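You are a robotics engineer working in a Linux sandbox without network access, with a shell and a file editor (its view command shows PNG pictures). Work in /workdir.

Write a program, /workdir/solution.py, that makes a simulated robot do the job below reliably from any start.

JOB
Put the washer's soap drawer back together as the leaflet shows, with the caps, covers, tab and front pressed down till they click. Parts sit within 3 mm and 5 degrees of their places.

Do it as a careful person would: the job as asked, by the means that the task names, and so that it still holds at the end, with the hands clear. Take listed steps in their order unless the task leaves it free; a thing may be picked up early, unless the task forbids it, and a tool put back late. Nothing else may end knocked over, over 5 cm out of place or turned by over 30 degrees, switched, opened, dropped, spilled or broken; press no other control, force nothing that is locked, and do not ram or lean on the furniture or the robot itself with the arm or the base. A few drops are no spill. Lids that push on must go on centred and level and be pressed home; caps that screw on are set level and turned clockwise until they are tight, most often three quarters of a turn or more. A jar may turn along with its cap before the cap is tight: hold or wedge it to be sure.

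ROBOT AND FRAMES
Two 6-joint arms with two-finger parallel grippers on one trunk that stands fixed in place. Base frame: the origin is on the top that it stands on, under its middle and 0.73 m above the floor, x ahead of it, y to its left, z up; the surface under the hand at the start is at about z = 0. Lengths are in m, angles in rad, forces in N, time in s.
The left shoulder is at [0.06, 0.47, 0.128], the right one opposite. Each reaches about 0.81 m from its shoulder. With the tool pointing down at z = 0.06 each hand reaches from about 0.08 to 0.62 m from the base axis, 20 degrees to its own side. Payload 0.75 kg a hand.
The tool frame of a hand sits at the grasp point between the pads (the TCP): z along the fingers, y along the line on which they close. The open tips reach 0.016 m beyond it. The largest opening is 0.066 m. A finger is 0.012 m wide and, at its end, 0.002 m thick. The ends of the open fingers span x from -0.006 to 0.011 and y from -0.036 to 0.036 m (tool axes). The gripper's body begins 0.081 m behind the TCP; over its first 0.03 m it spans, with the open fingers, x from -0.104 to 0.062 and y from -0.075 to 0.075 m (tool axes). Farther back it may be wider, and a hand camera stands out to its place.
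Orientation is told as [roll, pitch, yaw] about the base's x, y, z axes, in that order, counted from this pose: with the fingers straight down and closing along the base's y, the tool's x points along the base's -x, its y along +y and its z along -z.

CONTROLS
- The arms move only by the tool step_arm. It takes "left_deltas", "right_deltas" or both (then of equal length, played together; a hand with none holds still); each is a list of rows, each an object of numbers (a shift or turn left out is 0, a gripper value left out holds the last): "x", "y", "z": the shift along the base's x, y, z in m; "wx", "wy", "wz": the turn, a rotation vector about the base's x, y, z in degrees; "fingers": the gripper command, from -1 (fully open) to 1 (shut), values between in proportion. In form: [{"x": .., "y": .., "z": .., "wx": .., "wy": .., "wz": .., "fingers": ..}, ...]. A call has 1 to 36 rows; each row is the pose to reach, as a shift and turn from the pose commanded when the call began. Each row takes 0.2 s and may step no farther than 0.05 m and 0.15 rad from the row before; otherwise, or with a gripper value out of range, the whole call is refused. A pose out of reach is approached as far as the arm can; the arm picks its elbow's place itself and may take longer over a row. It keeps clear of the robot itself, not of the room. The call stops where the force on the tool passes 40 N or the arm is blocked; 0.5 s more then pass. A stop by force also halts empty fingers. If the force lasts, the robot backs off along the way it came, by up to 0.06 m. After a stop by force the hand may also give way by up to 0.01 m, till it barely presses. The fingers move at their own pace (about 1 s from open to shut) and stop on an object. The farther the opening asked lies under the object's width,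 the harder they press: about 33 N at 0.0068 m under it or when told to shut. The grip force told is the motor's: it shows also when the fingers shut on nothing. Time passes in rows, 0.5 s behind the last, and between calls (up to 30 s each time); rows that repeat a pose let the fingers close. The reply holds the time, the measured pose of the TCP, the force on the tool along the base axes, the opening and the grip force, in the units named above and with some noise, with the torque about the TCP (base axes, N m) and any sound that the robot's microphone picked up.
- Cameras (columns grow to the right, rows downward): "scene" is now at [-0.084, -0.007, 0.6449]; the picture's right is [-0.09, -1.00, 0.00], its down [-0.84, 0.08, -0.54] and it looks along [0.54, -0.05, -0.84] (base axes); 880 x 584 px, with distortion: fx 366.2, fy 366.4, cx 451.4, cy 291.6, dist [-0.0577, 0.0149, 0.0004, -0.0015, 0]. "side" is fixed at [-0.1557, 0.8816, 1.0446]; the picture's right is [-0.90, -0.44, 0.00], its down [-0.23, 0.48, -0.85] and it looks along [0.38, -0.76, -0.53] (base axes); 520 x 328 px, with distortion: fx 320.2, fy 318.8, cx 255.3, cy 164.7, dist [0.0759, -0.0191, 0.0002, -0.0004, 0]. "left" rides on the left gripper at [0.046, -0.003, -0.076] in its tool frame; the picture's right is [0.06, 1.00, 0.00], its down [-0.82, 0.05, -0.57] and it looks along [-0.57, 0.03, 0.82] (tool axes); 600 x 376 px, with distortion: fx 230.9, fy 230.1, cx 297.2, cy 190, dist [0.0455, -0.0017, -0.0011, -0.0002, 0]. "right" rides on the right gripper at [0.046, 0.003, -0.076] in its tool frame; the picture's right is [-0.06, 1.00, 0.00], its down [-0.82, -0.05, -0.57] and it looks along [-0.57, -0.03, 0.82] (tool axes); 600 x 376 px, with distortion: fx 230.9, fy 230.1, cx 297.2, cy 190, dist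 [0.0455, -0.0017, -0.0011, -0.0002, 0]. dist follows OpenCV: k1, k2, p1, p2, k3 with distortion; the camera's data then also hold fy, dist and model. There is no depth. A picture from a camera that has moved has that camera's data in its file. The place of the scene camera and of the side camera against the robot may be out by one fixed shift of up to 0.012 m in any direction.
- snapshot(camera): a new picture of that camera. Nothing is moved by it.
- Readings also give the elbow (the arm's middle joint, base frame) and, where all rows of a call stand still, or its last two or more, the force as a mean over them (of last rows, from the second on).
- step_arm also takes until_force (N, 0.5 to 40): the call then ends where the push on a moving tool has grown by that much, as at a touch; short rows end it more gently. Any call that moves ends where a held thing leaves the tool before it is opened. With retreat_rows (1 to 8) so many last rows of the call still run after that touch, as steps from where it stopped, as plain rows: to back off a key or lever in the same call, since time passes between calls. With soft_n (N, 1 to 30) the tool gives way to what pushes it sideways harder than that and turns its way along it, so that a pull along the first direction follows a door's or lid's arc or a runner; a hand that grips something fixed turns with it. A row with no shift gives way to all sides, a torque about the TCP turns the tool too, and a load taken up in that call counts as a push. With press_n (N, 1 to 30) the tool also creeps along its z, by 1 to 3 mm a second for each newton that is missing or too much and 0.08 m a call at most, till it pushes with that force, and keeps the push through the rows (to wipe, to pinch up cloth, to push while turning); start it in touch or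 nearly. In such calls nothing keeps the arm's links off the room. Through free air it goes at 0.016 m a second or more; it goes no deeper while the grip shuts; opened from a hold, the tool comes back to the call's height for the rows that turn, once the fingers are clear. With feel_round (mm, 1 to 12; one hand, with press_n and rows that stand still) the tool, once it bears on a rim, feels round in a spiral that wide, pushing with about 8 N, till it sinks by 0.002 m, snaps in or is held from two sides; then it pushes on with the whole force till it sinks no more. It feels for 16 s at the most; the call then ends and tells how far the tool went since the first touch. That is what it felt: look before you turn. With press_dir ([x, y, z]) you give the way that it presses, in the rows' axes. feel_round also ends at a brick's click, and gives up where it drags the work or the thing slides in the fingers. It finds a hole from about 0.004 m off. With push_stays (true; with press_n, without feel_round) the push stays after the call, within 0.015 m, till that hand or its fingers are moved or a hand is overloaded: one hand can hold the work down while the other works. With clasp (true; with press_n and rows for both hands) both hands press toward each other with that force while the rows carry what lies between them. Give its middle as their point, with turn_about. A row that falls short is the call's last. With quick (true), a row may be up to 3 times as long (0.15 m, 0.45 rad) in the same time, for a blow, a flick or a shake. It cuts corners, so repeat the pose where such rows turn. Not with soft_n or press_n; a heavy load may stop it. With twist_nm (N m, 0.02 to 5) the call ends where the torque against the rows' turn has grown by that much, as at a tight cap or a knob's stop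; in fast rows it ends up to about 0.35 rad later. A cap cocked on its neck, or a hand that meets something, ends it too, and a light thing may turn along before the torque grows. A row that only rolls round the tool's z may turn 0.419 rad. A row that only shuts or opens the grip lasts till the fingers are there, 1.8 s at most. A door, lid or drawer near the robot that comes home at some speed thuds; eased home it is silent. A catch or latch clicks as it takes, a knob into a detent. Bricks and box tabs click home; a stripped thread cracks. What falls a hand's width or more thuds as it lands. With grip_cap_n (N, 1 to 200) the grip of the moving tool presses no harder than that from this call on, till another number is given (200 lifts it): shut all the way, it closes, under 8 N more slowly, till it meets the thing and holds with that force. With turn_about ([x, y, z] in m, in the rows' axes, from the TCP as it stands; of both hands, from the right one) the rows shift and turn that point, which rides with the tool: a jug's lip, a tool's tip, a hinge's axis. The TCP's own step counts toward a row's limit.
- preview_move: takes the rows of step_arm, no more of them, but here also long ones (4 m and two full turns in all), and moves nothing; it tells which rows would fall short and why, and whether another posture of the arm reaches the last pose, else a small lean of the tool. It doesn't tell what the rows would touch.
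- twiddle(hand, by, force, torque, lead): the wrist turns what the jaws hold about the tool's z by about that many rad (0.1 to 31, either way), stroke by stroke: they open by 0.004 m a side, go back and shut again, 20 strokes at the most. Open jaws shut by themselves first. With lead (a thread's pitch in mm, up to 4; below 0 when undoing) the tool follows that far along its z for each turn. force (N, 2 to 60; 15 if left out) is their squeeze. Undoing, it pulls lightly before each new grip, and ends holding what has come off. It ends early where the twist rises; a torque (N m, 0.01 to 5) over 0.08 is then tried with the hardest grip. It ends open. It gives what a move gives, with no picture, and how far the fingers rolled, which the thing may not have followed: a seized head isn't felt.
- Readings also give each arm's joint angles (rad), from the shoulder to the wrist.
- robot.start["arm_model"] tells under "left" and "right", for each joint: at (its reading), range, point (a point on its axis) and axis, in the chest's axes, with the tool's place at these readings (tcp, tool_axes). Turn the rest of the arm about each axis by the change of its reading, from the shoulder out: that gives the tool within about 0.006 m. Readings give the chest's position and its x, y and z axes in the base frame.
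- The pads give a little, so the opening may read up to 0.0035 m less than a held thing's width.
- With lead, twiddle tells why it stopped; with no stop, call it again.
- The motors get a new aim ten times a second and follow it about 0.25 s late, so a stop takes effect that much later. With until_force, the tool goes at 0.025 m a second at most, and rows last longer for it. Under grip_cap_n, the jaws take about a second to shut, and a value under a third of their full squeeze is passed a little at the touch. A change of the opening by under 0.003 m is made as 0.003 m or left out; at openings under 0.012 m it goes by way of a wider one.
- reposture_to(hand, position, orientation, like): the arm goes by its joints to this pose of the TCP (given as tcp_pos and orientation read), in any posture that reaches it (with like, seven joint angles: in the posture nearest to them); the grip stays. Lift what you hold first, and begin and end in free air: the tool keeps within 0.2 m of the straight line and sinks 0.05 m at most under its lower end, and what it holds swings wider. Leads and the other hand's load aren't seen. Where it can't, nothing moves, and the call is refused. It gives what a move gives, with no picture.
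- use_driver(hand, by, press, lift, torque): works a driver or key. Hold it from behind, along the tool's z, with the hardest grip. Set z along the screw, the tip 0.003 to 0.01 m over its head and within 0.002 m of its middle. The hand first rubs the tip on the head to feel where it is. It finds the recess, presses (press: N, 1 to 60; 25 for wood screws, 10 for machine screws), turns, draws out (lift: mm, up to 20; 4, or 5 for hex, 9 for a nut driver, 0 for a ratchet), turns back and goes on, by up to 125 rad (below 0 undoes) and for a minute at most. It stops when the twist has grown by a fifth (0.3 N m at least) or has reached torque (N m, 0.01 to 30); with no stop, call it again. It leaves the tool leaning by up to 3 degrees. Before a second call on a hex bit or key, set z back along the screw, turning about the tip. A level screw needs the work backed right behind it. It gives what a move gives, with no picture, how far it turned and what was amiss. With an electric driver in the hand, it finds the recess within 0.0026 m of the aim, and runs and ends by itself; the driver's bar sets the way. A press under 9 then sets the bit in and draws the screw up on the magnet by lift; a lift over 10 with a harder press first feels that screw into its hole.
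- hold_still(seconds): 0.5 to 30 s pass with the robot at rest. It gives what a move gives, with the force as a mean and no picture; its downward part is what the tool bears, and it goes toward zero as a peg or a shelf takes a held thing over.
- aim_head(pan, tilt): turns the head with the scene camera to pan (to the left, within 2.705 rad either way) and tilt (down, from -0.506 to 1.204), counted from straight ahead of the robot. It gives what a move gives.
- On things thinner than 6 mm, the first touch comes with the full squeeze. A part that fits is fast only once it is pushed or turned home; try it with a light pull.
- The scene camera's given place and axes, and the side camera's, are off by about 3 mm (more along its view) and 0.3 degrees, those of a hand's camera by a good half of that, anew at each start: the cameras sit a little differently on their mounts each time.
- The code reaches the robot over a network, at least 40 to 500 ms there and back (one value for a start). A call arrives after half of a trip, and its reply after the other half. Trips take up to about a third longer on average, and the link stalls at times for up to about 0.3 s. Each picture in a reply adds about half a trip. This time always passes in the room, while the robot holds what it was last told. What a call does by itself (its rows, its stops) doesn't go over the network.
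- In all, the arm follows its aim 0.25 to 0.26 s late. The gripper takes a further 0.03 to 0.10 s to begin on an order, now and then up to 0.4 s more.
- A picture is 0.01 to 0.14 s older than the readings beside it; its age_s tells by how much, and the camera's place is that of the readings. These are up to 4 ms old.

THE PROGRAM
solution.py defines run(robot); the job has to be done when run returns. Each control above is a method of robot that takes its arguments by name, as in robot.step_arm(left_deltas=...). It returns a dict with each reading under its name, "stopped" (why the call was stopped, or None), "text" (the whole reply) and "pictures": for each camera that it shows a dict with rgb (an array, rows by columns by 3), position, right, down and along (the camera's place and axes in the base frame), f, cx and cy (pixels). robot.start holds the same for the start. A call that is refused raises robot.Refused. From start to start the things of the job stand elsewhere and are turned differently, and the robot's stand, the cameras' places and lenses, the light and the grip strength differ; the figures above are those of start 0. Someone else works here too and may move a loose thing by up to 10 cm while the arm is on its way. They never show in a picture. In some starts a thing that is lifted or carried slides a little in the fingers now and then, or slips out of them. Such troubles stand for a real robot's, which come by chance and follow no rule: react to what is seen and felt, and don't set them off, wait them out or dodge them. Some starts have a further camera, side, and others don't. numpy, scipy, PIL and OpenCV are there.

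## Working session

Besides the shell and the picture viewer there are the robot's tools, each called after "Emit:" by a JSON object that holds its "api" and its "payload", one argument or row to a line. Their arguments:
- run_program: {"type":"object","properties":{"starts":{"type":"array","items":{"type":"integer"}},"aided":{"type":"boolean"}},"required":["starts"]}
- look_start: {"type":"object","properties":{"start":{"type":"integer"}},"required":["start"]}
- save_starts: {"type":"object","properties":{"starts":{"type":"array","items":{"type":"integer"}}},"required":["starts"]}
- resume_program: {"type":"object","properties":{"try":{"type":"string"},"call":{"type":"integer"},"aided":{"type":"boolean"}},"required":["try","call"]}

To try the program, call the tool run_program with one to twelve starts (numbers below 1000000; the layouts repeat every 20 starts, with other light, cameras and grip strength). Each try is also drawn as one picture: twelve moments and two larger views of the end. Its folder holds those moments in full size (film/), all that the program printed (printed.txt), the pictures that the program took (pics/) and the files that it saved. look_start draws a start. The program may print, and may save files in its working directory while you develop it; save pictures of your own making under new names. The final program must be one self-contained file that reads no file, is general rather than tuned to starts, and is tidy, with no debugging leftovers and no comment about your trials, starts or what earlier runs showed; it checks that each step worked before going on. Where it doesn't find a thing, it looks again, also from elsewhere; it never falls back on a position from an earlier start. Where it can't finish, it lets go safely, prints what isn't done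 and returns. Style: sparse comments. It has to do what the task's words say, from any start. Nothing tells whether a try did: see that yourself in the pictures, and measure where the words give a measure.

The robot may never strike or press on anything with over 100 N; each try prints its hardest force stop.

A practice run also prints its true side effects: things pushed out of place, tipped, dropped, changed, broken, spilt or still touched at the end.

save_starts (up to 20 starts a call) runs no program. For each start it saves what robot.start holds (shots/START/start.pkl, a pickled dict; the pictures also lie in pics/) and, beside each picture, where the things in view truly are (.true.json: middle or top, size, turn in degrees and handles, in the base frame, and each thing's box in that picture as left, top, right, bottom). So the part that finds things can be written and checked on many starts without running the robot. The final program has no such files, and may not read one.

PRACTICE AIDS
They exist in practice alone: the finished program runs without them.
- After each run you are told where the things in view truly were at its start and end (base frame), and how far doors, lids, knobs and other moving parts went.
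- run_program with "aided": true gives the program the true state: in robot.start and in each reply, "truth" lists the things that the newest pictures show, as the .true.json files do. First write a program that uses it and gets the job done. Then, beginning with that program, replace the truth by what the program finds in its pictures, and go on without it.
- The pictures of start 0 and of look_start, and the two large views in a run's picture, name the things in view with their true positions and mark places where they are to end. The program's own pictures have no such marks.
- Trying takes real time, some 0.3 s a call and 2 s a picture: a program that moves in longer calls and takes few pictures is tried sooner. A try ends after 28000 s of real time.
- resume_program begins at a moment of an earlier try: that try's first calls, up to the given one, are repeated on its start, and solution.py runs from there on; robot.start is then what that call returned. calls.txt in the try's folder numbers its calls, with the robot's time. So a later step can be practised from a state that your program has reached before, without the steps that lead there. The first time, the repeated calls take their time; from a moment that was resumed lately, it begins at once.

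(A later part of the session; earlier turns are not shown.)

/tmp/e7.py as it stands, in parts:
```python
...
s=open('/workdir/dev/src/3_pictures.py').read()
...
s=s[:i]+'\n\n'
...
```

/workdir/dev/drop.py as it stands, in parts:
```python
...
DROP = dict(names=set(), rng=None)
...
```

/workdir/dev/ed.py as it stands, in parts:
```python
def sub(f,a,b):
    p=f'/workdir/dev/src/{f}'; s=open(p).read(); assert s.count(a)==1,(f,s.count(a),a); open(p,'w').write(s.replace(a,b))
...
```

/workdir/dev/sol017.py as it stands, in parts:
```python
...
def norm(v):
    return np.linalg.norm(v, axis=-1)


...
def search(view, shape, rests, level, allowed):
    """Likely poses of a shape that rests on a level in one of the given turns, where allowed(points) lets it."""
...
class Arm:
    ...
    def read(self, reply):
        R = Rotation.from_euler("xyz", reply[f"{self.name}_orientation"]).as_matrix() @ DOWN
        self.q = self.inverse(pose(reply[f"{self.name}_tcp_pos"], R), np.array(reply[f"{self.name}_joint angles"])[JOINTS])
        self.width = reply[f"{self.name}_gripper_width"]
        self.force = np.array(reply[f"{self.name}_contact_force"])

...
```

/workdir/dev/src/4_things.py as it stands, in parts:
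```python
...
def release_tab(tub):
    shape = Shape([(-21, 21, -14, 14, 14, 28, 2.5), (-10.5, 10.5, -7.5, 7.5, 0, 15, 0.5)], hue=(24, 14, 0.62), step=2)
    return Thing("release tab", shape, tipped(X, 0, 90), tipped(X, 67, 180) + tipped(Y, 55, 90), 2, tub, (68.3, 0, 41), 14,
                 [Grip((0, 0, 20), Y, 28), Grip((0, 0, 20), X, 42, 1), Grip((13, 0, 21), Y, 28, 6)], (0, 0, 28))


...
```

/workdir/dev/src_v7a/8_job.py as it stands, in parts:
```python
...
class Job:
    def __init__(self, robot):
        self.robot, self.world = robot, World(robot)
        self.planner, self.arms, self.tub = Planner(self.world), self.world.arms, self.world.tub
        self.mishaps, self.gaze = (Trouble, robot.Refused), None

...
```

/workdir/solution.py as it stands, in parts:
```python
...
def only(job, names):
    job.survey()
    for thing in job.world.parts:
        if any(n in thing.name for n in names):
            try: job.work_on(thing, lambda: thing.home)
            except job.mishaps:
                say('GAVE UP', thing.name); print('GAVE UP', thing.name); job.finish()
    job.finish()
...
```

```bash
cd /workdir/dev; python3 sumry.py 017 | cut -c1-900; ls ../runs/017_start1016 | head -20
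```

```text
== 017_start1000 1290s 26:NOTE top True 1.0 | 37:bleach_cap:Lt | 58:bleach_cap:Rs | 59:stopped in row 7 (right hand): the held thing left the tool;  | 59:! the right hand was stopped on its way | 65:NOTE top False -0.0 | 74:bleach_cap:Rt | 85:NOTE top True -0.0 | 96:bleach_cap:Lt(32) | 113:bleach_cap:Rs | 132:PRESS bleach cap | 140:snap | 149:NOTE top True 1.0 | 156:stopped in row 7 (left hand): the held thing left the tool;  | 156:! the softener cap has slipped out | 162:NOTE top True 1.0 | 170:softener_cap:Lt | 190:softener_cap:Rs | 211:PRESS softener cap | 221:snap | 238:softener_cover:Lt | 258:softener_cover:Rs | 278:snap | 295:bleach_cover:Lt | 296:stopped in row 7 (left hand): the held thing left the tool;  | 296:! the left hand was stopped on its way | 308:bleach_cover:Lt | 327:bleach_cover:Rs | 345:snap | 364:right_gate:Rs | 406:left_gate:Rs(16) | 453:liquid_cup:Rs | 494:release_
== 017_start1002 971s 23:NOTE top True 1.0 | 31:bleach_cap:Lt | 51:bleach_cap:Rs | 72:PRESS bleach cap | 85:snap | 94:NOTE top True 1.0 | 102:softener_cap:Lt | 119:softener_cap:Rs | 137:PRESS softener cap | 147:snap | 162:softener_cover:Lt | 180:softener_cover:Rs | 195:snap | 212:bleach_cover:Lt | 231:bleach_cover:Rs | 246:snap | 265:right_gate:Rs | 307:left_gate:Rs(24) | 349:liquid_cup:Rs | 389:release_tab:Rs | 404:snap | 415:NOTE top True 1.0 | 423:short_cap:Ls | 448:PRESS short cap | 457:snap | 474:front_panel:Rs | 492:snap | 498:END cpu 71.885238963
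== 017_start1004 1129s 23:NOTE top False -0.0 | 32:bleach_cap:Lt | 43:NOTE top True -0.0 | 53:bleach_cap:Lt(32) | 72:bleach_cap:Rs | 96:PRESS bleach cap | 106:snap | 115:NOTE top True 1.0 | 125:softener_cap:Lt | 147:softener_cap:Rs | 173:PRESS softener cap | 184:snap | 199:softener_cover:Lt | 217:softener_cover:Rs | 221:! the softener cover has slid in the fingers | 223:softener_cover:Rs | 241:snap | 258:bleach_cover:Lt | 279:bleach_cover:Rs | 297:snap | 315:right_gate:Rs | 319:! the right gate has slid in the fingers | 321:right_gate:Rs | 365:left_gate:Rs(24) | 408:liquid_cup:Rs | 412:! the liquid cup has slid in the fingers | 414:liquid_cup:Rs | 459:release_tab:Rs | 478:! the release tab did not go in | 480:release_tab:Rs | 503:snap | 514:NOTE top True 1.0 | 522:short_cap:Ls | 547:PRESS short cap | 555:snap | 574:front_panel:Rs | 589:snap | 595:END cpu 78.246530427
== 017_start1005 1100s 23:NOTE top True 1.0 | 33:bleach_cap:Lt | 53:bleach_cap:Rs | 76:PRESS bleach cap | 84:snap | 93:NOTE top True 1.0 | 101:softener_cap:Lt | 121:softener_cap:Rs | 145:PRESS softener cap | 152:snap | 172:softener_cover:Lt | 190:softener_cover:Rs | 204:snap | 222:bleach_cover:Lt | 237:! the right hand was stopped on its way | 256:bleach_cover:Rs | 275:snap | 293:right_gate:Rs | 337:left_gate:Rs(16) | 378:liquid_cup:Rs | 414:release_tab:Rs | 432:snap | 443:NOTE top True 1.0 | 451:short_cap:Ls | 472:PRESS short cap | 480:snap | 496:front_panel:Rs | 513:snap | 519:END cpu 78.082252927
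== 017_start1007 1106s 23:NOTE top True 1.0 | 31:bleach_cap:Lt | 51:bleach_cap:Rs | 69:PRESS bleach cap | 78:snap | 87:NOTE top True 1.0 | 95:softener_cap:Lt | 115:softener_cap:Rs | 135:PRESS softener cap | 147:snap | 162:softener_cover:Lt | 181:softener_cover:Rs | 198:snap | 215:bleach_cover:Lt | 235:bleach_cover:Rs | 249:snap | 268:right_gate:Rs | 309:left_gate:Rs(24) | 351:liquid_cup:Rs | 396:release_tab:Rs | 408:! the release tab did not go in | 410:release_tab:Rs | 422:! the release tab did not go in | 424:release_tab:Rt | 445:release_tab:Rs | 466:snap | 477:NOTE top True 1.0 | 485:short_cap:Ls | 509:PRESS short cap | 518:snap | 535:front_panel:Rs | 556:snap | 562:END cpu 75.92275439
== 017_start1008 1134s 26:NOTE top True 1.0 | 34:bleach_cap:Lt | 52:bleach_cap:Rs | 71:PRESS bleach cap | 79:snap | 88:NOTE top True 1.0 | 96:softener_cap:Lt | 114:softener_cap:Rs | 115:stopped in row 5 (right hand): the held thing left the tool;  | 115:! the right hand was stopped on its way | 121:NOTE top True -0.0 | 132:softener_cap:Rt(32) | 148:softener_cap:Rs | 168:PRESS softener cap | 178:snap | 193:softener_cover:Lt | 213:softener_cover:Rs | 229:snap | 246:bleach_cover:Lt | 267:bleach_cover:Rs | 280:snap | 298:right_gate:Rs | 337:left_gate:Rs(24) | 374:liquid_cup:Rs | 413:release_tab:Rs | 436:snap | 447:NOTE top True 1.0 | 455:short_cap:Ls | 474:PRESS short cap | 483:snap | 499:front_panel:Rt(56) | 519:front_panel:Rs | 534:snap | 540:END cpu 143.014918358
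== 017_start1012 1058s 23:NOTE top True 1.0 | 31:bleach_cap:Lt | 49:bleach_cap:Rs | 68:PRESS bleach cap | 79:snap | 88:NOTE top True 1.0 | 96:softener_cap:Lt | 113:softener_cap:Rs | 131:PRESS softener cap | 138:snap | 153:softener_cover:Lt | 173:softener_cover:Rs | 187:snap | 204:bleach_cover:Lt | 225:bleach_cover:Rs | 240:snap | 258:right_gate:Rs | 299:left_gate:Rs(24) | 342:liquid_cup:Rs | 384:release_tab:Rs | 407:snap | 418:NOTE top True 1.0 | 429:short_cap:Ls | 449:PRESS short cap | 459:snap | 476:front_panel:Rs | 480:! the front panel has slid in the fingers | 482:front_panel:Rs | 498:snap | 504:END cpu 74.211445665
== 017_start1014 1135s 23:NOTE top True 1.0 | 31:bleach_cap:Lt | 32:stopped in row 12 (left hand): the held thing left the tool;  | 32:! the left hand was stopped on its way | 39:NOTE top False 0.0 | 49:bleach_cap:Rt | 59:NOTE top True -0.0 | 68:bleach_cap:Rt(32) | 86:bleach_cap:Rs | 109:PRESS bleach cap | 120:snap | 129:NOTE top True 1.0 | 137:softener_cap:Lt | 154:softener_cap:Rs | 172:PRESS softener cap | 180:snap | 195:softener_cover:Lt | 213:softener_cover:Rs | 214:stopped in row 6 (right hand): the held thing left the tool;  | 214:! the right hand was stopped on its way | 230:softener_cover:Rs | 246:snap | 264:bleach_cover:Lt | 281:bleach_cover:Rs | 302:snap | 320:right_gate:Rs | 362:left_gate:Rs(24) | 405:liquid_cup:Rs | 448:release_tab:Rs | 467:snap | 477:NOTE top True 1.0 | 485:short_cap:Ls | 508:PRESS short cap | 520:snap | 535:front_panel:Rs | 539:! the front panel has slid in
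== 017_start1016 1212s 24:NOTE top True 1.0 | 34:bleach_cap:Lt | 57:bleach_cap:Rs | 81:PRESS bleach cap | 88:snap | 97:NOTE top True 1.0 | 105:softener_cap:Lt | 124:softener_cap:Rs | 141:PRESS softener cap | 147:snap | 164:softener_cover:Lt | 186:softener_cover:Rs | 199:snap | 216:bleach_cover:Lt | 238:bleach_cover:Rs | 253:snap | 271:right_gate:Rs | 315:left_gate:Rs | 356:liquid_cup:Rs | 394:release_tab:Rs | 411:! the release tab did not go in | 413:release_tab:Rs | 428:! the release tab did not go in | 455:release_tab:Rs | 470:! the release tab did not go in | 472:release_tab:Rs | 476:! the release tab has slid in the fingers | 478:release_tab:Rs | 482:! the release tab has slid in the fingers | 484:release_tab:Rt | 501:release_tab:Rs | 513:! the release tab did not go in | 515:release_tab:Rs | 534:snap | 545:NOTE top True 1.0 | 557:short_cap:Ls | 583:PRESS short cap | 592:snap | 609:f
== 017_start1017 1073s 23:NOTE top True 1.0 | 31:bleach_cap:Lt | 48:bleach_cap:Rs | 67:PRESS bleach cap | 75:snap | 84:NOTE top True 1.0 | 94:softener_cap:Lt | 111:softener_cap:Rs | 130:PRESS softener cap | 141:snap | 156:softener_cover:Lt | 174:softener_cover:Rs | 178:! the softener cover has slid in the fingers | 180:softener_cover:Rs | 191:! the softener cover did not go in | 193:softener_cover:Rt | 213:softener_cover:Rs | 232:snap | 249:bleach_cover:Lt | 267:bleach_cover:Rs | 285:snap | 303:right_gate:Rs | 345:left_gate:Rs(24) | 390:liquid_cup:Rs | 437:release_tab:Rs | 460:snap | 471:NOTE top True 1.0 | 481:short_cap:Ls | 500:PRESS short cap | 507:snap | 523:front_panel:Rs | 544:snap | 550:END cpu 76.34982374
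== 017_start1018 943s 23:NOTE top True 1.0 | 33:bleach_cap:Lt | 50:bleach_cap:Rs | 73:PRESS bleach cap | 81:snap | 90:NOTE top True 1.0 | 102:softener_cap:Lt | 121:softener_cap:Rs | 140:PRESS softener cap | 148:snap | 157:! the softener cover is not where it was seen | 169:softener_cover:Lt | 189:softener_cover:Rs | 208:snap | 225:bleach_cover:Lt | 243:bleach_cover:Rs | 263:snap | 281:right_gate:Rs | 331:left_gate:Rs(25) | 372:liquid_cup:Rs | 414:release_tab:Rs | 433:snap | 444:NOTE top True 1.0 | 452:short_cap:Ls | 476:PRESS short cap | 485:snap | 502:front_panel:Rs | 523:snap | 529:END cpu 76.295366157
== 017_start1020 1107s 26:NOTE top True 1.0 | 36:bleach_cap:Lt | 53:bleach_cap:Rs | 73:PRESS bleach cap | 81:snap | 90:NOTE top True 1.0 | 98:softener_cap:Lt | 116:softener_cap:Rs | 141:PRESS softener cap | 151:snap | 168:softener_cover:Lt | 189:softener_cover:Rs | 205:snap | 222:bleach_cover:Lt | 240:bleach_cover:Rs | 260:snap | 279:right_gate:Rs | 321:left_gate:Rs(24) | 358:liquid_cup:Rs | 399:release_tab:Rs | 424:snap | 435:NOTE top True 1.0 | 443:short_cap:Ls | 464:PRESS short cap | 472:snap | 488:front_panel:Rt | 505:front_panel:Rt(30)* | 545:front_panel:Rs | 565:snap | 571:END cpu 100.396983331
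calls.txt
debug.txt
film
film.png
log.pkl
pics
printed.txt
solution.py
```

```bash
cd /workdir/dev; python3 - <<'E'
import pickle,numpy as np,glob
np.set_printoptions(precision=3,suppress=True)
L=pickle.load(open('/workdir/runs/017_start1016/log.pkl','rb')); last=None
for i,(n,kw,r) in enumerate(L['calls']):
    for t in r.get('truth') or []:
        if 'tub' in t['name']:
            c=np.array(t['centre'])
            if last is None or np.linalg.norm(c-last[1])>.004: print(i+1,round(r['t']),c,'previous sighting at call',last and last[0],'hands',r['left_tcp_pos'],r['right_tcp_pos'])
            last=(i+1,c)
E
```

```text
1 4 [ 0.375 -0.065  0.029] previous sighting at call None hands [0.3305, 0.471, 0.1986] [0.3142, -0.1589, 0.2233]
9 51 [ 0.276 -0.078  0.029] previous sighting at call 8 hands [0.3501, 0.0222, 0.1335] [0.3291, -0.4726, 0.1952]
```

```bash
cd /workdir; s(){ awk -F'[][ ]' -v a=$2 -v b=$3 '$2>=a && $2<=b' runs/$1/debug.txt | cut -c1-190 | grep -v "track .* tub ok"; }; s 017_start1007 396 424; echo; s 017_start1007 445 467 | tail -16; echo; s 017_start1005 230 238
```

```text
[396 777s]   track right release tab ok 43/0.98/12 43/1.00/12  at [ 275.  -387.9   58.1] up 1.00 yaw 177 err [ 2.  -2.9  0.1]
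[396 777s] PLAN release tab right seat held cost 9 pick yaw -2 lean 8; goal yaw -0 lean 9 cpu 56
[396 777s] INSERT release tab
[397 782s]     move right 18 miss [ 0.1  2.2 -5.6] 0.8deg F [0.8 0.  1. ] w 26.9 seat [ 0.5  2.3 23. ] [ 0.1 -0.8 -0.1]
[398 788s]     move left 25 miss [-3.2 -1.4 -5.3] 2.0deg F [-2.8  3.   0.3] w 66.1 tcp [447.8  52.6 141.4]
[399 788s]   track left release tab ok 62/0.80/12 62/0.80/13  seat [ 0.1  2.5 23.1] [ 0.1 -0.8 -0. ] err [ 3.5 -3.4  1.5]
[400 788s]   track right release tab ok 42/0.98/12 42/0.93/12  seat [-0.2  1.9 21.5] [-0.1 -0.6 -0.2] err [ 3.2 -4.  -0.1]
[402 794s]     settle right 2 miss [-0.1 -0.2 -2.1] 0.2deg F [-1.2 -0.9 -0.2] w 26.9 seat [-0.1 -0.2 18.9] [ 0.   0.2 -0.1]
[403 794s]   track left release tab ok 62/0.74/12 61/0.85/13  seat [-0.2 -0.2 19.1] [ 0.   0.1 -0.1] err [ 2.4 -3.2  0.5]
[404 794s]   track right release tab ok 42/0.95/11 42/0.95/11  seat [ 0.  -0.8 19.2] [ 0.   0.2 -0.2] err [ 2.7 -3.6  0.6]
[406 800s]     settle right 2 miss [ 0.2 -0.2 -0.4] 0.5deg F [1.4 0.1 0.9] w 26.9 seat [ 0.2 -0.2 16.6] [0.2 0.4 0.1]
[407 801s]     slide right [-0. -0. -5.] F [0.6 0.5 0.5] w 26.9 seat [ 0.1 -0.4 13.4] [0.2 0.4 0.2]
[408 802s]     slide right [ -0.  -0. -10.] F [-1.7 -0.8 11.6] w 26.9 seat [0.5 0.9 9.9] [0.6 0.3 0.3]
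[408 802s] TROUBLE the release tab did not go in
[409 804s]     slide right [ 0.   0.  33.9] F [-2.2 -3.6 -0.9] w 26.9 seat [-2.1 -2.7 26.9] [-0.6  1.2 -0.2]
[410 804s]   track right release tab ok 42/0.98/12 42/0.98/12  seat [-1.9 -3.  27. ] [-0.5  1.2 -0.2] err [ 3.  -3.7  0.4]
[410 804s] PLAN release tab right seat held cost 9 pick yaw -0 lean 8; goal yaw 0 lean 9 cpu 57
[410 804s] INSERT release tab
[411 806s]     move right 2 miss [ 1.2 -0.3 -8.4] 0.1deg F [ 1.1  1.  -1.2] w 26.9 seat [ 1.2 -0.4 20.2] [-0.1 -0.  -0.1]
[412 807s]     move left 2 miss [-2.5 -3.1 -5.2] 1.8deg F [ 0.2 -0.4 -0.4] w 66.1 tcp [448.6  50.6 141.6]
[413 807s]   track left release tab ok 62/0.75/12 61/0.82/13  seat [ 0.9 -0.3 20.4] [-0.1  0.1 -0.1] err [ 2.7 -3.2 -0.2]
[414 807s]   track right release tab ok 42/0.98/12 42/0.98/12  seat [ 0.7 -0.4 20.5] [-0.1  0.1 -0.1] err [ 2.5 -3.2 -0.1]
[414 807s]     settle right 0 miss [ 0.7 -0.4 -0.5] 0.2deg F [ 1.1  1.  -1.2] w 26.9 seat [ 0.7 -0.4 20.5] [-0.1  0.1 -0.1]
[415 807s]   track left release tab ok 62/0.79/13 61/0.79/13  seat [ 0.6 -0.4 20.6] [-0.1  0.1 -0.1] err [ 2.5 -3.3 -0. ]
[416 807s]   track right release tab ok 42/0.95/12 42/0.98/12  seat [ 0.6 -0.3 20.6] [-0.   0.2 -0.1] err [ 2.4 -3.3 -0. ]
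[420 818s]     settle right 4 miss [ 0.1  0.2 -0.1] 0.2deg F [2.  2.7 0.6] w 26.9 seat [ 0.1  0.2 16.9] [-0.  -0.1  0.1]
[421 820s]     slide right [-0. -0. -5.] F [1.9 2.6 0.4] w 26.9 seat [ 0.8  0.6 14.8] [ 0.2 -0.3  0.2]
[422 822s]     slide right [ -0.  -0. -10.] F [1.2 2.7 8.5] w 26.9 seat [ 1.3  1.3 11.1] [ 0.6 -0.6  0.3]
[422 822s] TROUBLE the release tab did not go in
[423 823s]     slide right [ 0.   0.  32.7] F [-1.9 -0.6 -2.1] w 26.9 seat [-1.8 -2.9 28.3] [-0.7  0.5 -0.2]
[424 823s]   track right release tab ok 42/0.98/12 42/0.98/12  seat [-1.3 -3.  29. ] [-0.6  0.4 -0.3] err [ 2.5 -3.8  0.4]
[424 823s] PLAN release tab right table held cost 9 pick yaw -0 lean 9; goal yaw 45 lean 9 cpu 58
[424 823s] SET_DOWN release tab

[445 866s] INSERT release tab
[446 871s]     move right 18 miss [ 2.4 -0.8 -4.6] 1.2deg F [1.3 2.1 0.7] w 40.9 seat [ 1.8 -1.1 24. ] [-0.5  1.  -0.4]
[447 876s]     move left 17 miss [-5.7 -0.6 -5.7] 1.8deg F [-0.2  3.5 -0.5] w 66.1 tcp [323.5 -36.8 141.1]
[448 876s]   track left release tab FAIL 52/0.37/4 51/0.47/6  seat [ 1.8 -0.9 23.8] [-0.5  1.  -0.4] err [ 2.8 -1.9  1.3]
[449 876s]   track right release tab ok 55/1.00/16 56/0.98/17  seat [ 1.2 -1.7 22.6] [-0.1  1.1 -0.4] err [ 2.5 -2.7  0.1]
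[452 884s]     settle right 3 miss [-0.  -0.5 -1.9] 0.2deg F [3.7 3.2 0.4] w 40.9 seat [-0.  -0.5 19.1] [ 0.2  0.1 -0.1]
[453 884s]   track left release tab FAIL 49/0.26/3 47/0.43/5  seat [-0.  -0.6 19.1] [ 0.2  0.1 -0.1] err [ 2.  -2.6  0.6]
[454 884s]   track right release tab ok 55/1.00/16 56/1.00/17  seat [ 0.1 -1.2 18.8] [ 0.3  0.1 -0.1] err [ 2.  -3.3  0.3]
[458 894s]     settle right 4 miss [ 0.3 -0.3  0.5] 0.4deg F [3. 3. 0.] w 40.9 seat [ 0.3 -0.8 17.5] [ 0.1 -0.4  0.1]
[459 895s]     slide right [-0. -0. -5.] F [1.9 2.3 1.3] w 40.9 seat [ 0.4 -0.9 13.4] [ 0.2 -0.4  0.1]
[460 897s]     slide right [ -0.  -0. -10.] F [1.  1.  1.2] w 40.9 seat [0.1 1.2 8.6] [ 0.8 -0.5  0.1]
[461 898s]     slide right [-0. -0. -5.] F [-0.5  0.9  2.1] w 40.9 seat [0.5 1.3 3.9] [ 0.8 -0.6  0.2]
[462 900s]     slide right [-0. -0. -5.] F [0.7 2.6 6.8] w 40.9 seat [0.5 1.2 0.6] [ 0.9 -0.7  0.2]
[463 901s]     slide right [-0. -0. -5.] F [ 0.2  0.1 11.5] w 40.9 seat [0.5 1.6 0.2] [ 1.  -0.7  0.2]
[466 905s]   ROBOT ['heard: snap']
[467 906s]     press right 4 [array([-1.4, -0.5, 14.9]), array([-0.4, -0.2, 19.9])] F [-5.6 -3.9  6.7] w 40.9 seat [ 0.6  1.  -1. ] [ 1.1 -0.7  0.1]

[230 500s]     move left 28 miss [0.7 1.3 1.1] 1.0deg F [-3.  -0.3 -0.9] w 23.0 tcp [330.7 471.3 191.1]
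[231 505s]     move right 22 miss [ 0.5 -1.8 -5.6] 0.4deg F [-0.2  1.1  2. ] w 65.9 tcp [176.6  67.1  77.9]
[232 505s]   track right bleach cover ok 168/0.78/26 168/0.97/29  at [168.   61.4  13.2] up 1.00 yaw 46 err [ 1.   0.4 -3.8]
[232 505s] PICK bleach cover
[233 507s]     move right 3 miss [-0.5 -2.3 -7.5] 0.5deg F [0.2 1.1 1. ] w 24.3 tcp [175.4  67.3  45.2]
[234 510s]     settle right 1 miss [-0.7 -0.3 -1.4] 0.5deg F [0.  1.6 0.3] w 24.3 tcp [175.2  69.3  51.3]
[235 510s]   track right bleach cover ok 129/0.84/16 130/0.89/18  at [168.1  61.5  13.3] up 1.00 yaw 46 err [ 1.1  0.5 -3.7]
[236 512s]     slide right [  0.5   0.6 -21.9] F [0.5 0.2 0.9] w 24.3 tcp [175.4  70.9  31. ]
[237 514s] TROUBLE the right hand was stopped on its way
[238 516s]     fingers right 30 -> 30.7
```

```bash
cd /workdir; cat > dev/t39.py <<'E'
# true offset of the tab from its seat (mm precision 1) and believed offset just before lowering
import pickle,numpy as np,glob,re,sys
for d in sorted(glob.glob('/workdir/runs/01[47]_start*')):
    L=open(d+'/debug.txt').read().split('\n'); out=[]; on=False
    for i,l in enumerate(L):
        if 'INSERT' in l: on='release tab' in l; first=True
        if on and 'settle right' in l: last=l; k=i
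        if on and ('did not go in' in l or 'HOME' in l):
            sl=[x for x in L[k+1:i] if 'slide right' in x]
            m=re.search(r'seat (\[.*?\]) (\[.*?\])',last); F=[re.search(r'F \[(.*?)\]',x)[1].split()[2] for x in sl[:6]]
            out.append(('FAIL' if 'did not' in l else 'ok')+' '+re.sub(' +',' ',m[1]+m[2])+' Fz '+','.join(F)); on=False
    for o in out: print(d[-4:],o)
E
python3 dev/t39.py
```

```text
rt20 FAIL [-0.1 0. 19.2][ 0.2 -0.1 -0.1] Fz 0.7,7.4
rt20 ok [-0. -0.3 17.4][-0.1 -0.2 -0.2] Fz 0.7,1.4,1.2,5.6,9.4,0.8
rt21 ok [-0.9 -0.5 16.4][ 0. -0. 0.1] Fz 0.4,1.7,2.,7.2,2.2,-1.8
rt23 ok [ 0.2 -0.5 17. ][0.2 0.1 0.3] Fz -0.1,1.,0.5,4.3,10.4,2.8
rt25 FAIL [-0.3 0.2 17.9][ 0.3 -0.1 -0. ] Fz 0.3,5.9,10.9
rt25 ok [-0.4 0.1 16.9][ 0. -0. -0.] Fz -0.1,1.2,0.1,2.9,11.4,3.8
rt26 ok [-0.2 -0.2 16.6][ 0. -0.1 0.2] Fz -0.4,0.5,1.6,6.,9.8,2.9
rt28 ok [ 0.9 0.6 19.2][ 0.1 -0.2 -0.3] Fz 1.,0.6,0.9,7.7,1.9,-1.
rt29 ok [ 0.2 0.1 16.2][ 0.2 -0.1 0.1] Fz 0.3,0.5,0.,6.5,10.1,1.5
rt30 ok [-0.3 -0. 16.5][ 0.2 -0.1 0.1] Fz 0.6,0.9,0.6,6.,9.2,-0.9
rt31 FAIL [-0.1 -0.2 18. ][ 0.1 0.1 -0.1] Fz 0.2,6.3,6.8,11.3
rt31 ok [-0.4 0.1 16.6][ 0. -0. 0.1] Fz 1.1,0.1,-0.1,3.5,7.2,0.3
rt33 ok [-0.3 -0.2 17.9][-0.1 0.1 -0.1] Fz -0.4,-0.6,-0.1,5.5,8.4,-1.5
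rt35 ok [-0. 0. 17.7][-0. 0.2 -0. ] Fz 1.3,1.2,1.1,4.6,10.7,1.5
rt39 ok [ 0.1 0.2 17. ][0.1 0.1 0.1] Fz 0.3,-0.3,0.3,5.,6.9,11.6
1000 ok [ 0.2 -0.3 16.8][ 0.1 -0.2 -0.1] Fz 1.2,1.9,2.5,8.9,-0.8
1002 ok [ 0. 0.2 16.4][ 0.2 0.1 -0.2] Fz 0.3,1.2,7.4,2.4,-1.4
1004 FAIL [ 0.3 -0.3 17.1][ 0.3 -0.1 -0.1] Fz 0.8,9.2
1004 ok [-0. -0.9 15.6][-0.2 0.2 0.1] Fz 0.8,1.2,2.5,10.8,3.7,-2.
1005 ok [-0. -0.3 16.5][0.3 0.1 0.1] Fz 0.8,1.,1.3,5.7,13.1,3.8
1007 FAIL [ 0.2 -0.2 16.6][0.2 0.4 0.1] Fz 0.5,11.6
1007 FAIL [ 0.1 0.2 16.9][-0. -0.1 0.1] Fz 0.4,8.5
1007 ok [ 0.3 -0.8 17.5][ 0.1 -0.4 0.1] Fz 1.3,1.2,2.1,6.8,11.5,3.2
1008 ok [-0.2 0. 17.4][0. 0.1 0.1] Fz 1.,1.,1.3,3.2,9.6,1.7
1012 ok [-0.1 -0.1 17.4][ 0.1 0.2 -0.2] Fz 0.,1.7,0.7,4.1,10.3,2.6
1014 ok [ 0.5 0.1 16.7][ 0.2 -0.4 0.2] Fz 1.2,0.2,0.7,9.,-1.8
1016 FAIL [ 0.7 0.4 19.8][ 0.1 -0.2 -0.4] Fz 1.2,8.5
1016 FAIL [ 0.1 0. 17.4][ 0.1 -0.1 -0.1] Fz 0.9,4.4,13.
1016 FAIL [ 0.3 -0.7 17. ][ 0.1 -0.2 0.1] Fz 1.5,3.2,12.9
1016 FAIL [ 0.1 0.5 17. ][-0. 0.1 -0.1] Fz 1.5,11.6
1016 ok [-0.6 -0.4 16.4][ 0.3 -0. 0. ] Fz 1.,0.6,0.5,11.4,2.9,-2.3
1017 ok [ 0.2 -0.4 18. ][ 0.1 -0.2 0.2] Fz 0.7,0.,1.6,5.,11.7,3.6
1018 ok [ 0.3 0.2 16.8][-0.1 -0.1 0.3] Fz 1.6,1.6,2.3,9.5,2.7,-2.1
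1020 ok [-0. -0.2 18.3][0.1 0. 0.1] Fz 0.4,1.7,1.8,2.7,9.5,1.3
```

```bash
cd /workdir; cat > dev/t40.py <<'E'
import numpy as np,glob,re,sys
np.set_printoptions(precision=1,suppress=True,linewidth=200)
from collections import defaultdict
D=defaultdict(list); res=defaultdict(list)
vec=lambda s:np.array(s.split(),float)
for d in sorted(glob.glob('/workdir/runs/01[4-9]_start*')):
    L=open(d+'/debug.txt').read().split('\n'); on=None
    for i,l in enumerate(L):
        if 'INSERT' in l: on=l.split('INSERT ')[1]; k=None; end=None
        if on and 'settle' in l and 'seat' in l: k=i
        if on and k and ('did not go in' in l or 'HOME' in l or 'PRESS' in l):
            rows=[L[k]]+[x for x in L[k+1:i] if 'slide' in x and 'seat' in x][:3]
            P=[vec(re.search(r'seat \[(.*?)\]',x)[1]) for x in rows]; F=[vec(re.search(r'F \[(.*?)\]',x)[1])[2] for x in rows]
            S=[0]+[vec(re.search(r'slide \w+ \[(.*?)\]',x)[1])[2] for x in rows[1:]]
            res[on].append('did not' not in l)
            for j in range(1,len(P)):
                if max(F[1:j+1])<2.6: D[(on,j,S[j])].append(P[j]-P[j-1])
            if 'tab' in on and len(P)>2 and '017' in d: print(d[-4:],'did not' not in l,*P[:3],F[2])
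            on=None
for k,v in sorted(D.items()):
    if len(v)>3: print(k,len(v),np.mean(v,0),np.std(v,0))
print({k:(sum(v),len(v)) for k,v in res.items()})
E
python3 dev/t40.py
```

```text
1000 True [ 0.2 -0.3 16.8] [ 0.1 -0.5 11.8] [0.4 0.2 6.8] 1.9
1002 True [ 0.   0.2 16.4] [-0.2  0.2 12.5] [-0.7 -0.4  3. ] 1.2
1004 False [ 0.3 -0.3 17.1] [ 0.4  0.1 14.3] [ 0.6  0.9 10.2] 9.2
1004 True [-0.  -0.9 15.6] [ 0.5  0.1 12.5] [0.3 0.1 5.2] 1.2
1005 True [-0.  -0.3 16.5] [ 0.7 -0.2 14. ] [ 0.  -0.4  5. ] 1.0
1007 False [ 0.2 -0.2 16.6] [ 0.1 -0.4 13.4] [0.5 0.9 9.9] 11.6
1007 False [ 0.1  0.2 16.9] [ 0.8  0.6 14.8] [ 1.3  1.3 11.1] 8.5
1007 True [ 0.3 -0.8 17.5] [ 0.4 -0.9 13.4] [0.1 1.2 8.6] 1.2
1008 True [-0.2  0.  17.4] [ 0.   0.3 14. ] [-0.3  0.2  6.5] 1.0
1012 True [-0.1 -0.1 17.4] [ 0.4  0.3 14.5] [-0.3  0.3  6.4] 1.7
1014 True [ 0.5  0.1 16.7] [ 0.3 -0.3 12.4] [0.  0.4 5.7] 0.2
1016 False [ 0.7  0.4 19.8] [ 0.6  0.3 17.1] [0.4 0.3 9.7] 8.5
1016 False [ 0.1  0.  17.4] [ 0.3  0.5 15.1] [1.  0.7 9.8] 4.4
1016 False [ 0.3 -0.7 17. ] [ 1.3 -0.3 14.9] [ 0.8 -0.1 10. ] 3.2
1016 False [ 0.1  0.5 17. ] [ 0.8  0.9 12.7] [0.7 0.5 9.3] 11.6
1016 True [-0.6 -0.4 16.4] [-0.3  0.1 13.7] [-0.2  0.1  6.8] 0.6
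1017 True [ 0.2 -0.4 18. ] [-0.1 -0.4 13.1] [-0.2 -0.5  6.1] 0.0
1018 True [ 0.3  0.2 16.8] [ 0.3  0.2 12.7] [-0.2  0.1  6.5] 1.6
1020 True [-0.  -0.2 18.3] [ 0.6  0.3 15.6] [-0.6  0.3  8.2] 1.7
('bleach cap', 1, np.float64(-5.0)) 47 [ 0.3 -0.1 -3.6] [0.5 0.7 1.2]
('bleach cap', 2, np.float64(-10.0)) 42 [ 0.3 -0.1 -9. ] [0.5 0.6 1.7]
('bleach cap', 3, np.float64(-10.0)) 41 [ 0.1 -0.  -9.7] [0.3 0.4 1.1]
('bleach cover', 1, np.float64(-5.0)) 30 [ 0.3  0.1 -3.6] [0.3 0.5 1. ]
('bleach cover', 2, np.float64(-5.0)) 15 [ 0.1  0.  -4. ] [0.3 0.5 0.9]
('front panel', 1, np.float64(-5.0)) 30 [ 0.  0. -4.] [0.2 0.5 1. ]
('front panel', 2, np.float64(-10.0)) 30 [ 0.1  0.1 -9.1] [0.2 0.5 1.3]
('front panel', 3, np.float64(-10.0)) 30 [ 0.  -0.1 -9.7] [0.2 0.5 1. ]
('left gate', 1, np.float64(-5.0)) 33 [ 0.1 -0.1 -4.9] [0.5 0.5 1.1]
('left gate', 2, np.float64(-10.0)) 33 [ 0.1 -0.2 -9.3] [0.5 0.5 1.7]
('left gate', 3, np.float64(-10.0)) 31 [-0.1  0.1 -8.9] [0.4 0.4 1.3]
('liquid cup', 1, np.float64(-5.0)) 33 [-0.1 -0.4 -5.4] [0.5 0.7 1.6]
('liquid cup', 2, np.float64(-10.0)) 33 [-0.1 -0.3 -9.8] [0.4 0.6 1.5]
('liquid cup', 3, np.float64(-10.0)) 33 [-0.2 -0.2 -9.5] [0.4 0.6 1.5]
('release tab', 1, np.float64(-5.0)) 55 [ 0.2  0.1 -3.5] [0.4 0.4 1. ]
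('release tab', 2, np.float64(-10.0)) 39 [-0.2  0.1 -7.5] [0.4 0.6 1.4]
('release tab', 3, np.float64(-5.0)) 32 [ 0.1  0.  -3.4] [0.3 0.3 1.3]
('right gate', 1, np.float64(-5.0)) 34 [ 0.  -0.2 -4.7] [0.5 0.5 1.5]
('right gate', 2, np.float64(-10.0)) 33 [ 0.  -0.2 -9.4] [0.4 0.4 1.4]
('right gate', 3, np.float64(-10.0)) 33 [-0.   0.1 -8.9] [0.3 0.4 1.1]
('short cap', 1, np.float64(-5.0)) 30 [ 0.4 -0.3 -3.4] [0.4 0.4 1. ]
('short cap', 2, np.float64(-10.0)) 28 [ 0.3 -0.  -7.6] [0.5 0.7 1.9]
('short cap', 3, np.float64(-10.0)) 28 [ 0.1  0.  -8.5] [0.3 0.4 1.7]
('softener cap', 1, np.float64(-5.0)) 35 [ 0.3  0.1 -4. ] [0.4 0.5 0.9]
('softener cap', 2, np.float64(-10.0)) 35 [ 0.2 -0.1 -9.6] [0.4 0.5 0.9]
('softener cap', 3, np.float64(-10.0)) 35 [  0.1   0.1 -10.2] [0.3 0.3 0.5]
('softener cover', 1, np.float64(-5.0)) 32 [ 0.3  0.1 -3.7] [0.4 0.5 1.1]
('softener cover', 2, np.float64(-5.0)) 13 [-0.  -0.1 -4.1] [0.4 0.4 0.9]
{'bleach cap': (34, 47), 'softener cap': (35, 35), 'softener cover': (31, 32), 'bleach cover': (30, 30), 'right gate': (32, 35), 'left gate': (33, 33), 'liquid cup': (33, 33), 'release tab': (38, 55), 'short cap': (30, 30), 'front panel': (31, 31)}
```

```bash
cd /workdir/dev; python3 - <<'E'
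exec(open('/workdir/dev/ed.py').read())
sub('4_things.py','tub, (68.3, 0, 41), 14,','tub, (68, 0, 41), 13,')
sub('8_job.py','(Trouble, robot.Refused), None','(Trouble, robot.Refused, np.linalg.LinAlgError), None')
E
cat > x32.py <<'E'
def main(job):
    DROP['rng'] = rng = np.random.default_rng(int(abs(job.arms[0].q.sum()) * 1e7) % 2 ** 31)
    DROP['names'] = {rng.choice(['right gate', 'left gate', 'release tab']), rng.choice(['liquid cup', 'front panel'])}
    only(job, ['cap', 'cover', 'gate', 'cup', 'tab', 'panel'])
E
sed -i 's/DROP\[.rng.\].random() < 0.7/DROP["rng"].random() < 0.95/' drop.py; ./build.sh drop.py x32.py; cp ../solution.py sol018.py; rm -rf src_v7; cp -r src src_v7
```

```text
1915 ../solution.py
```

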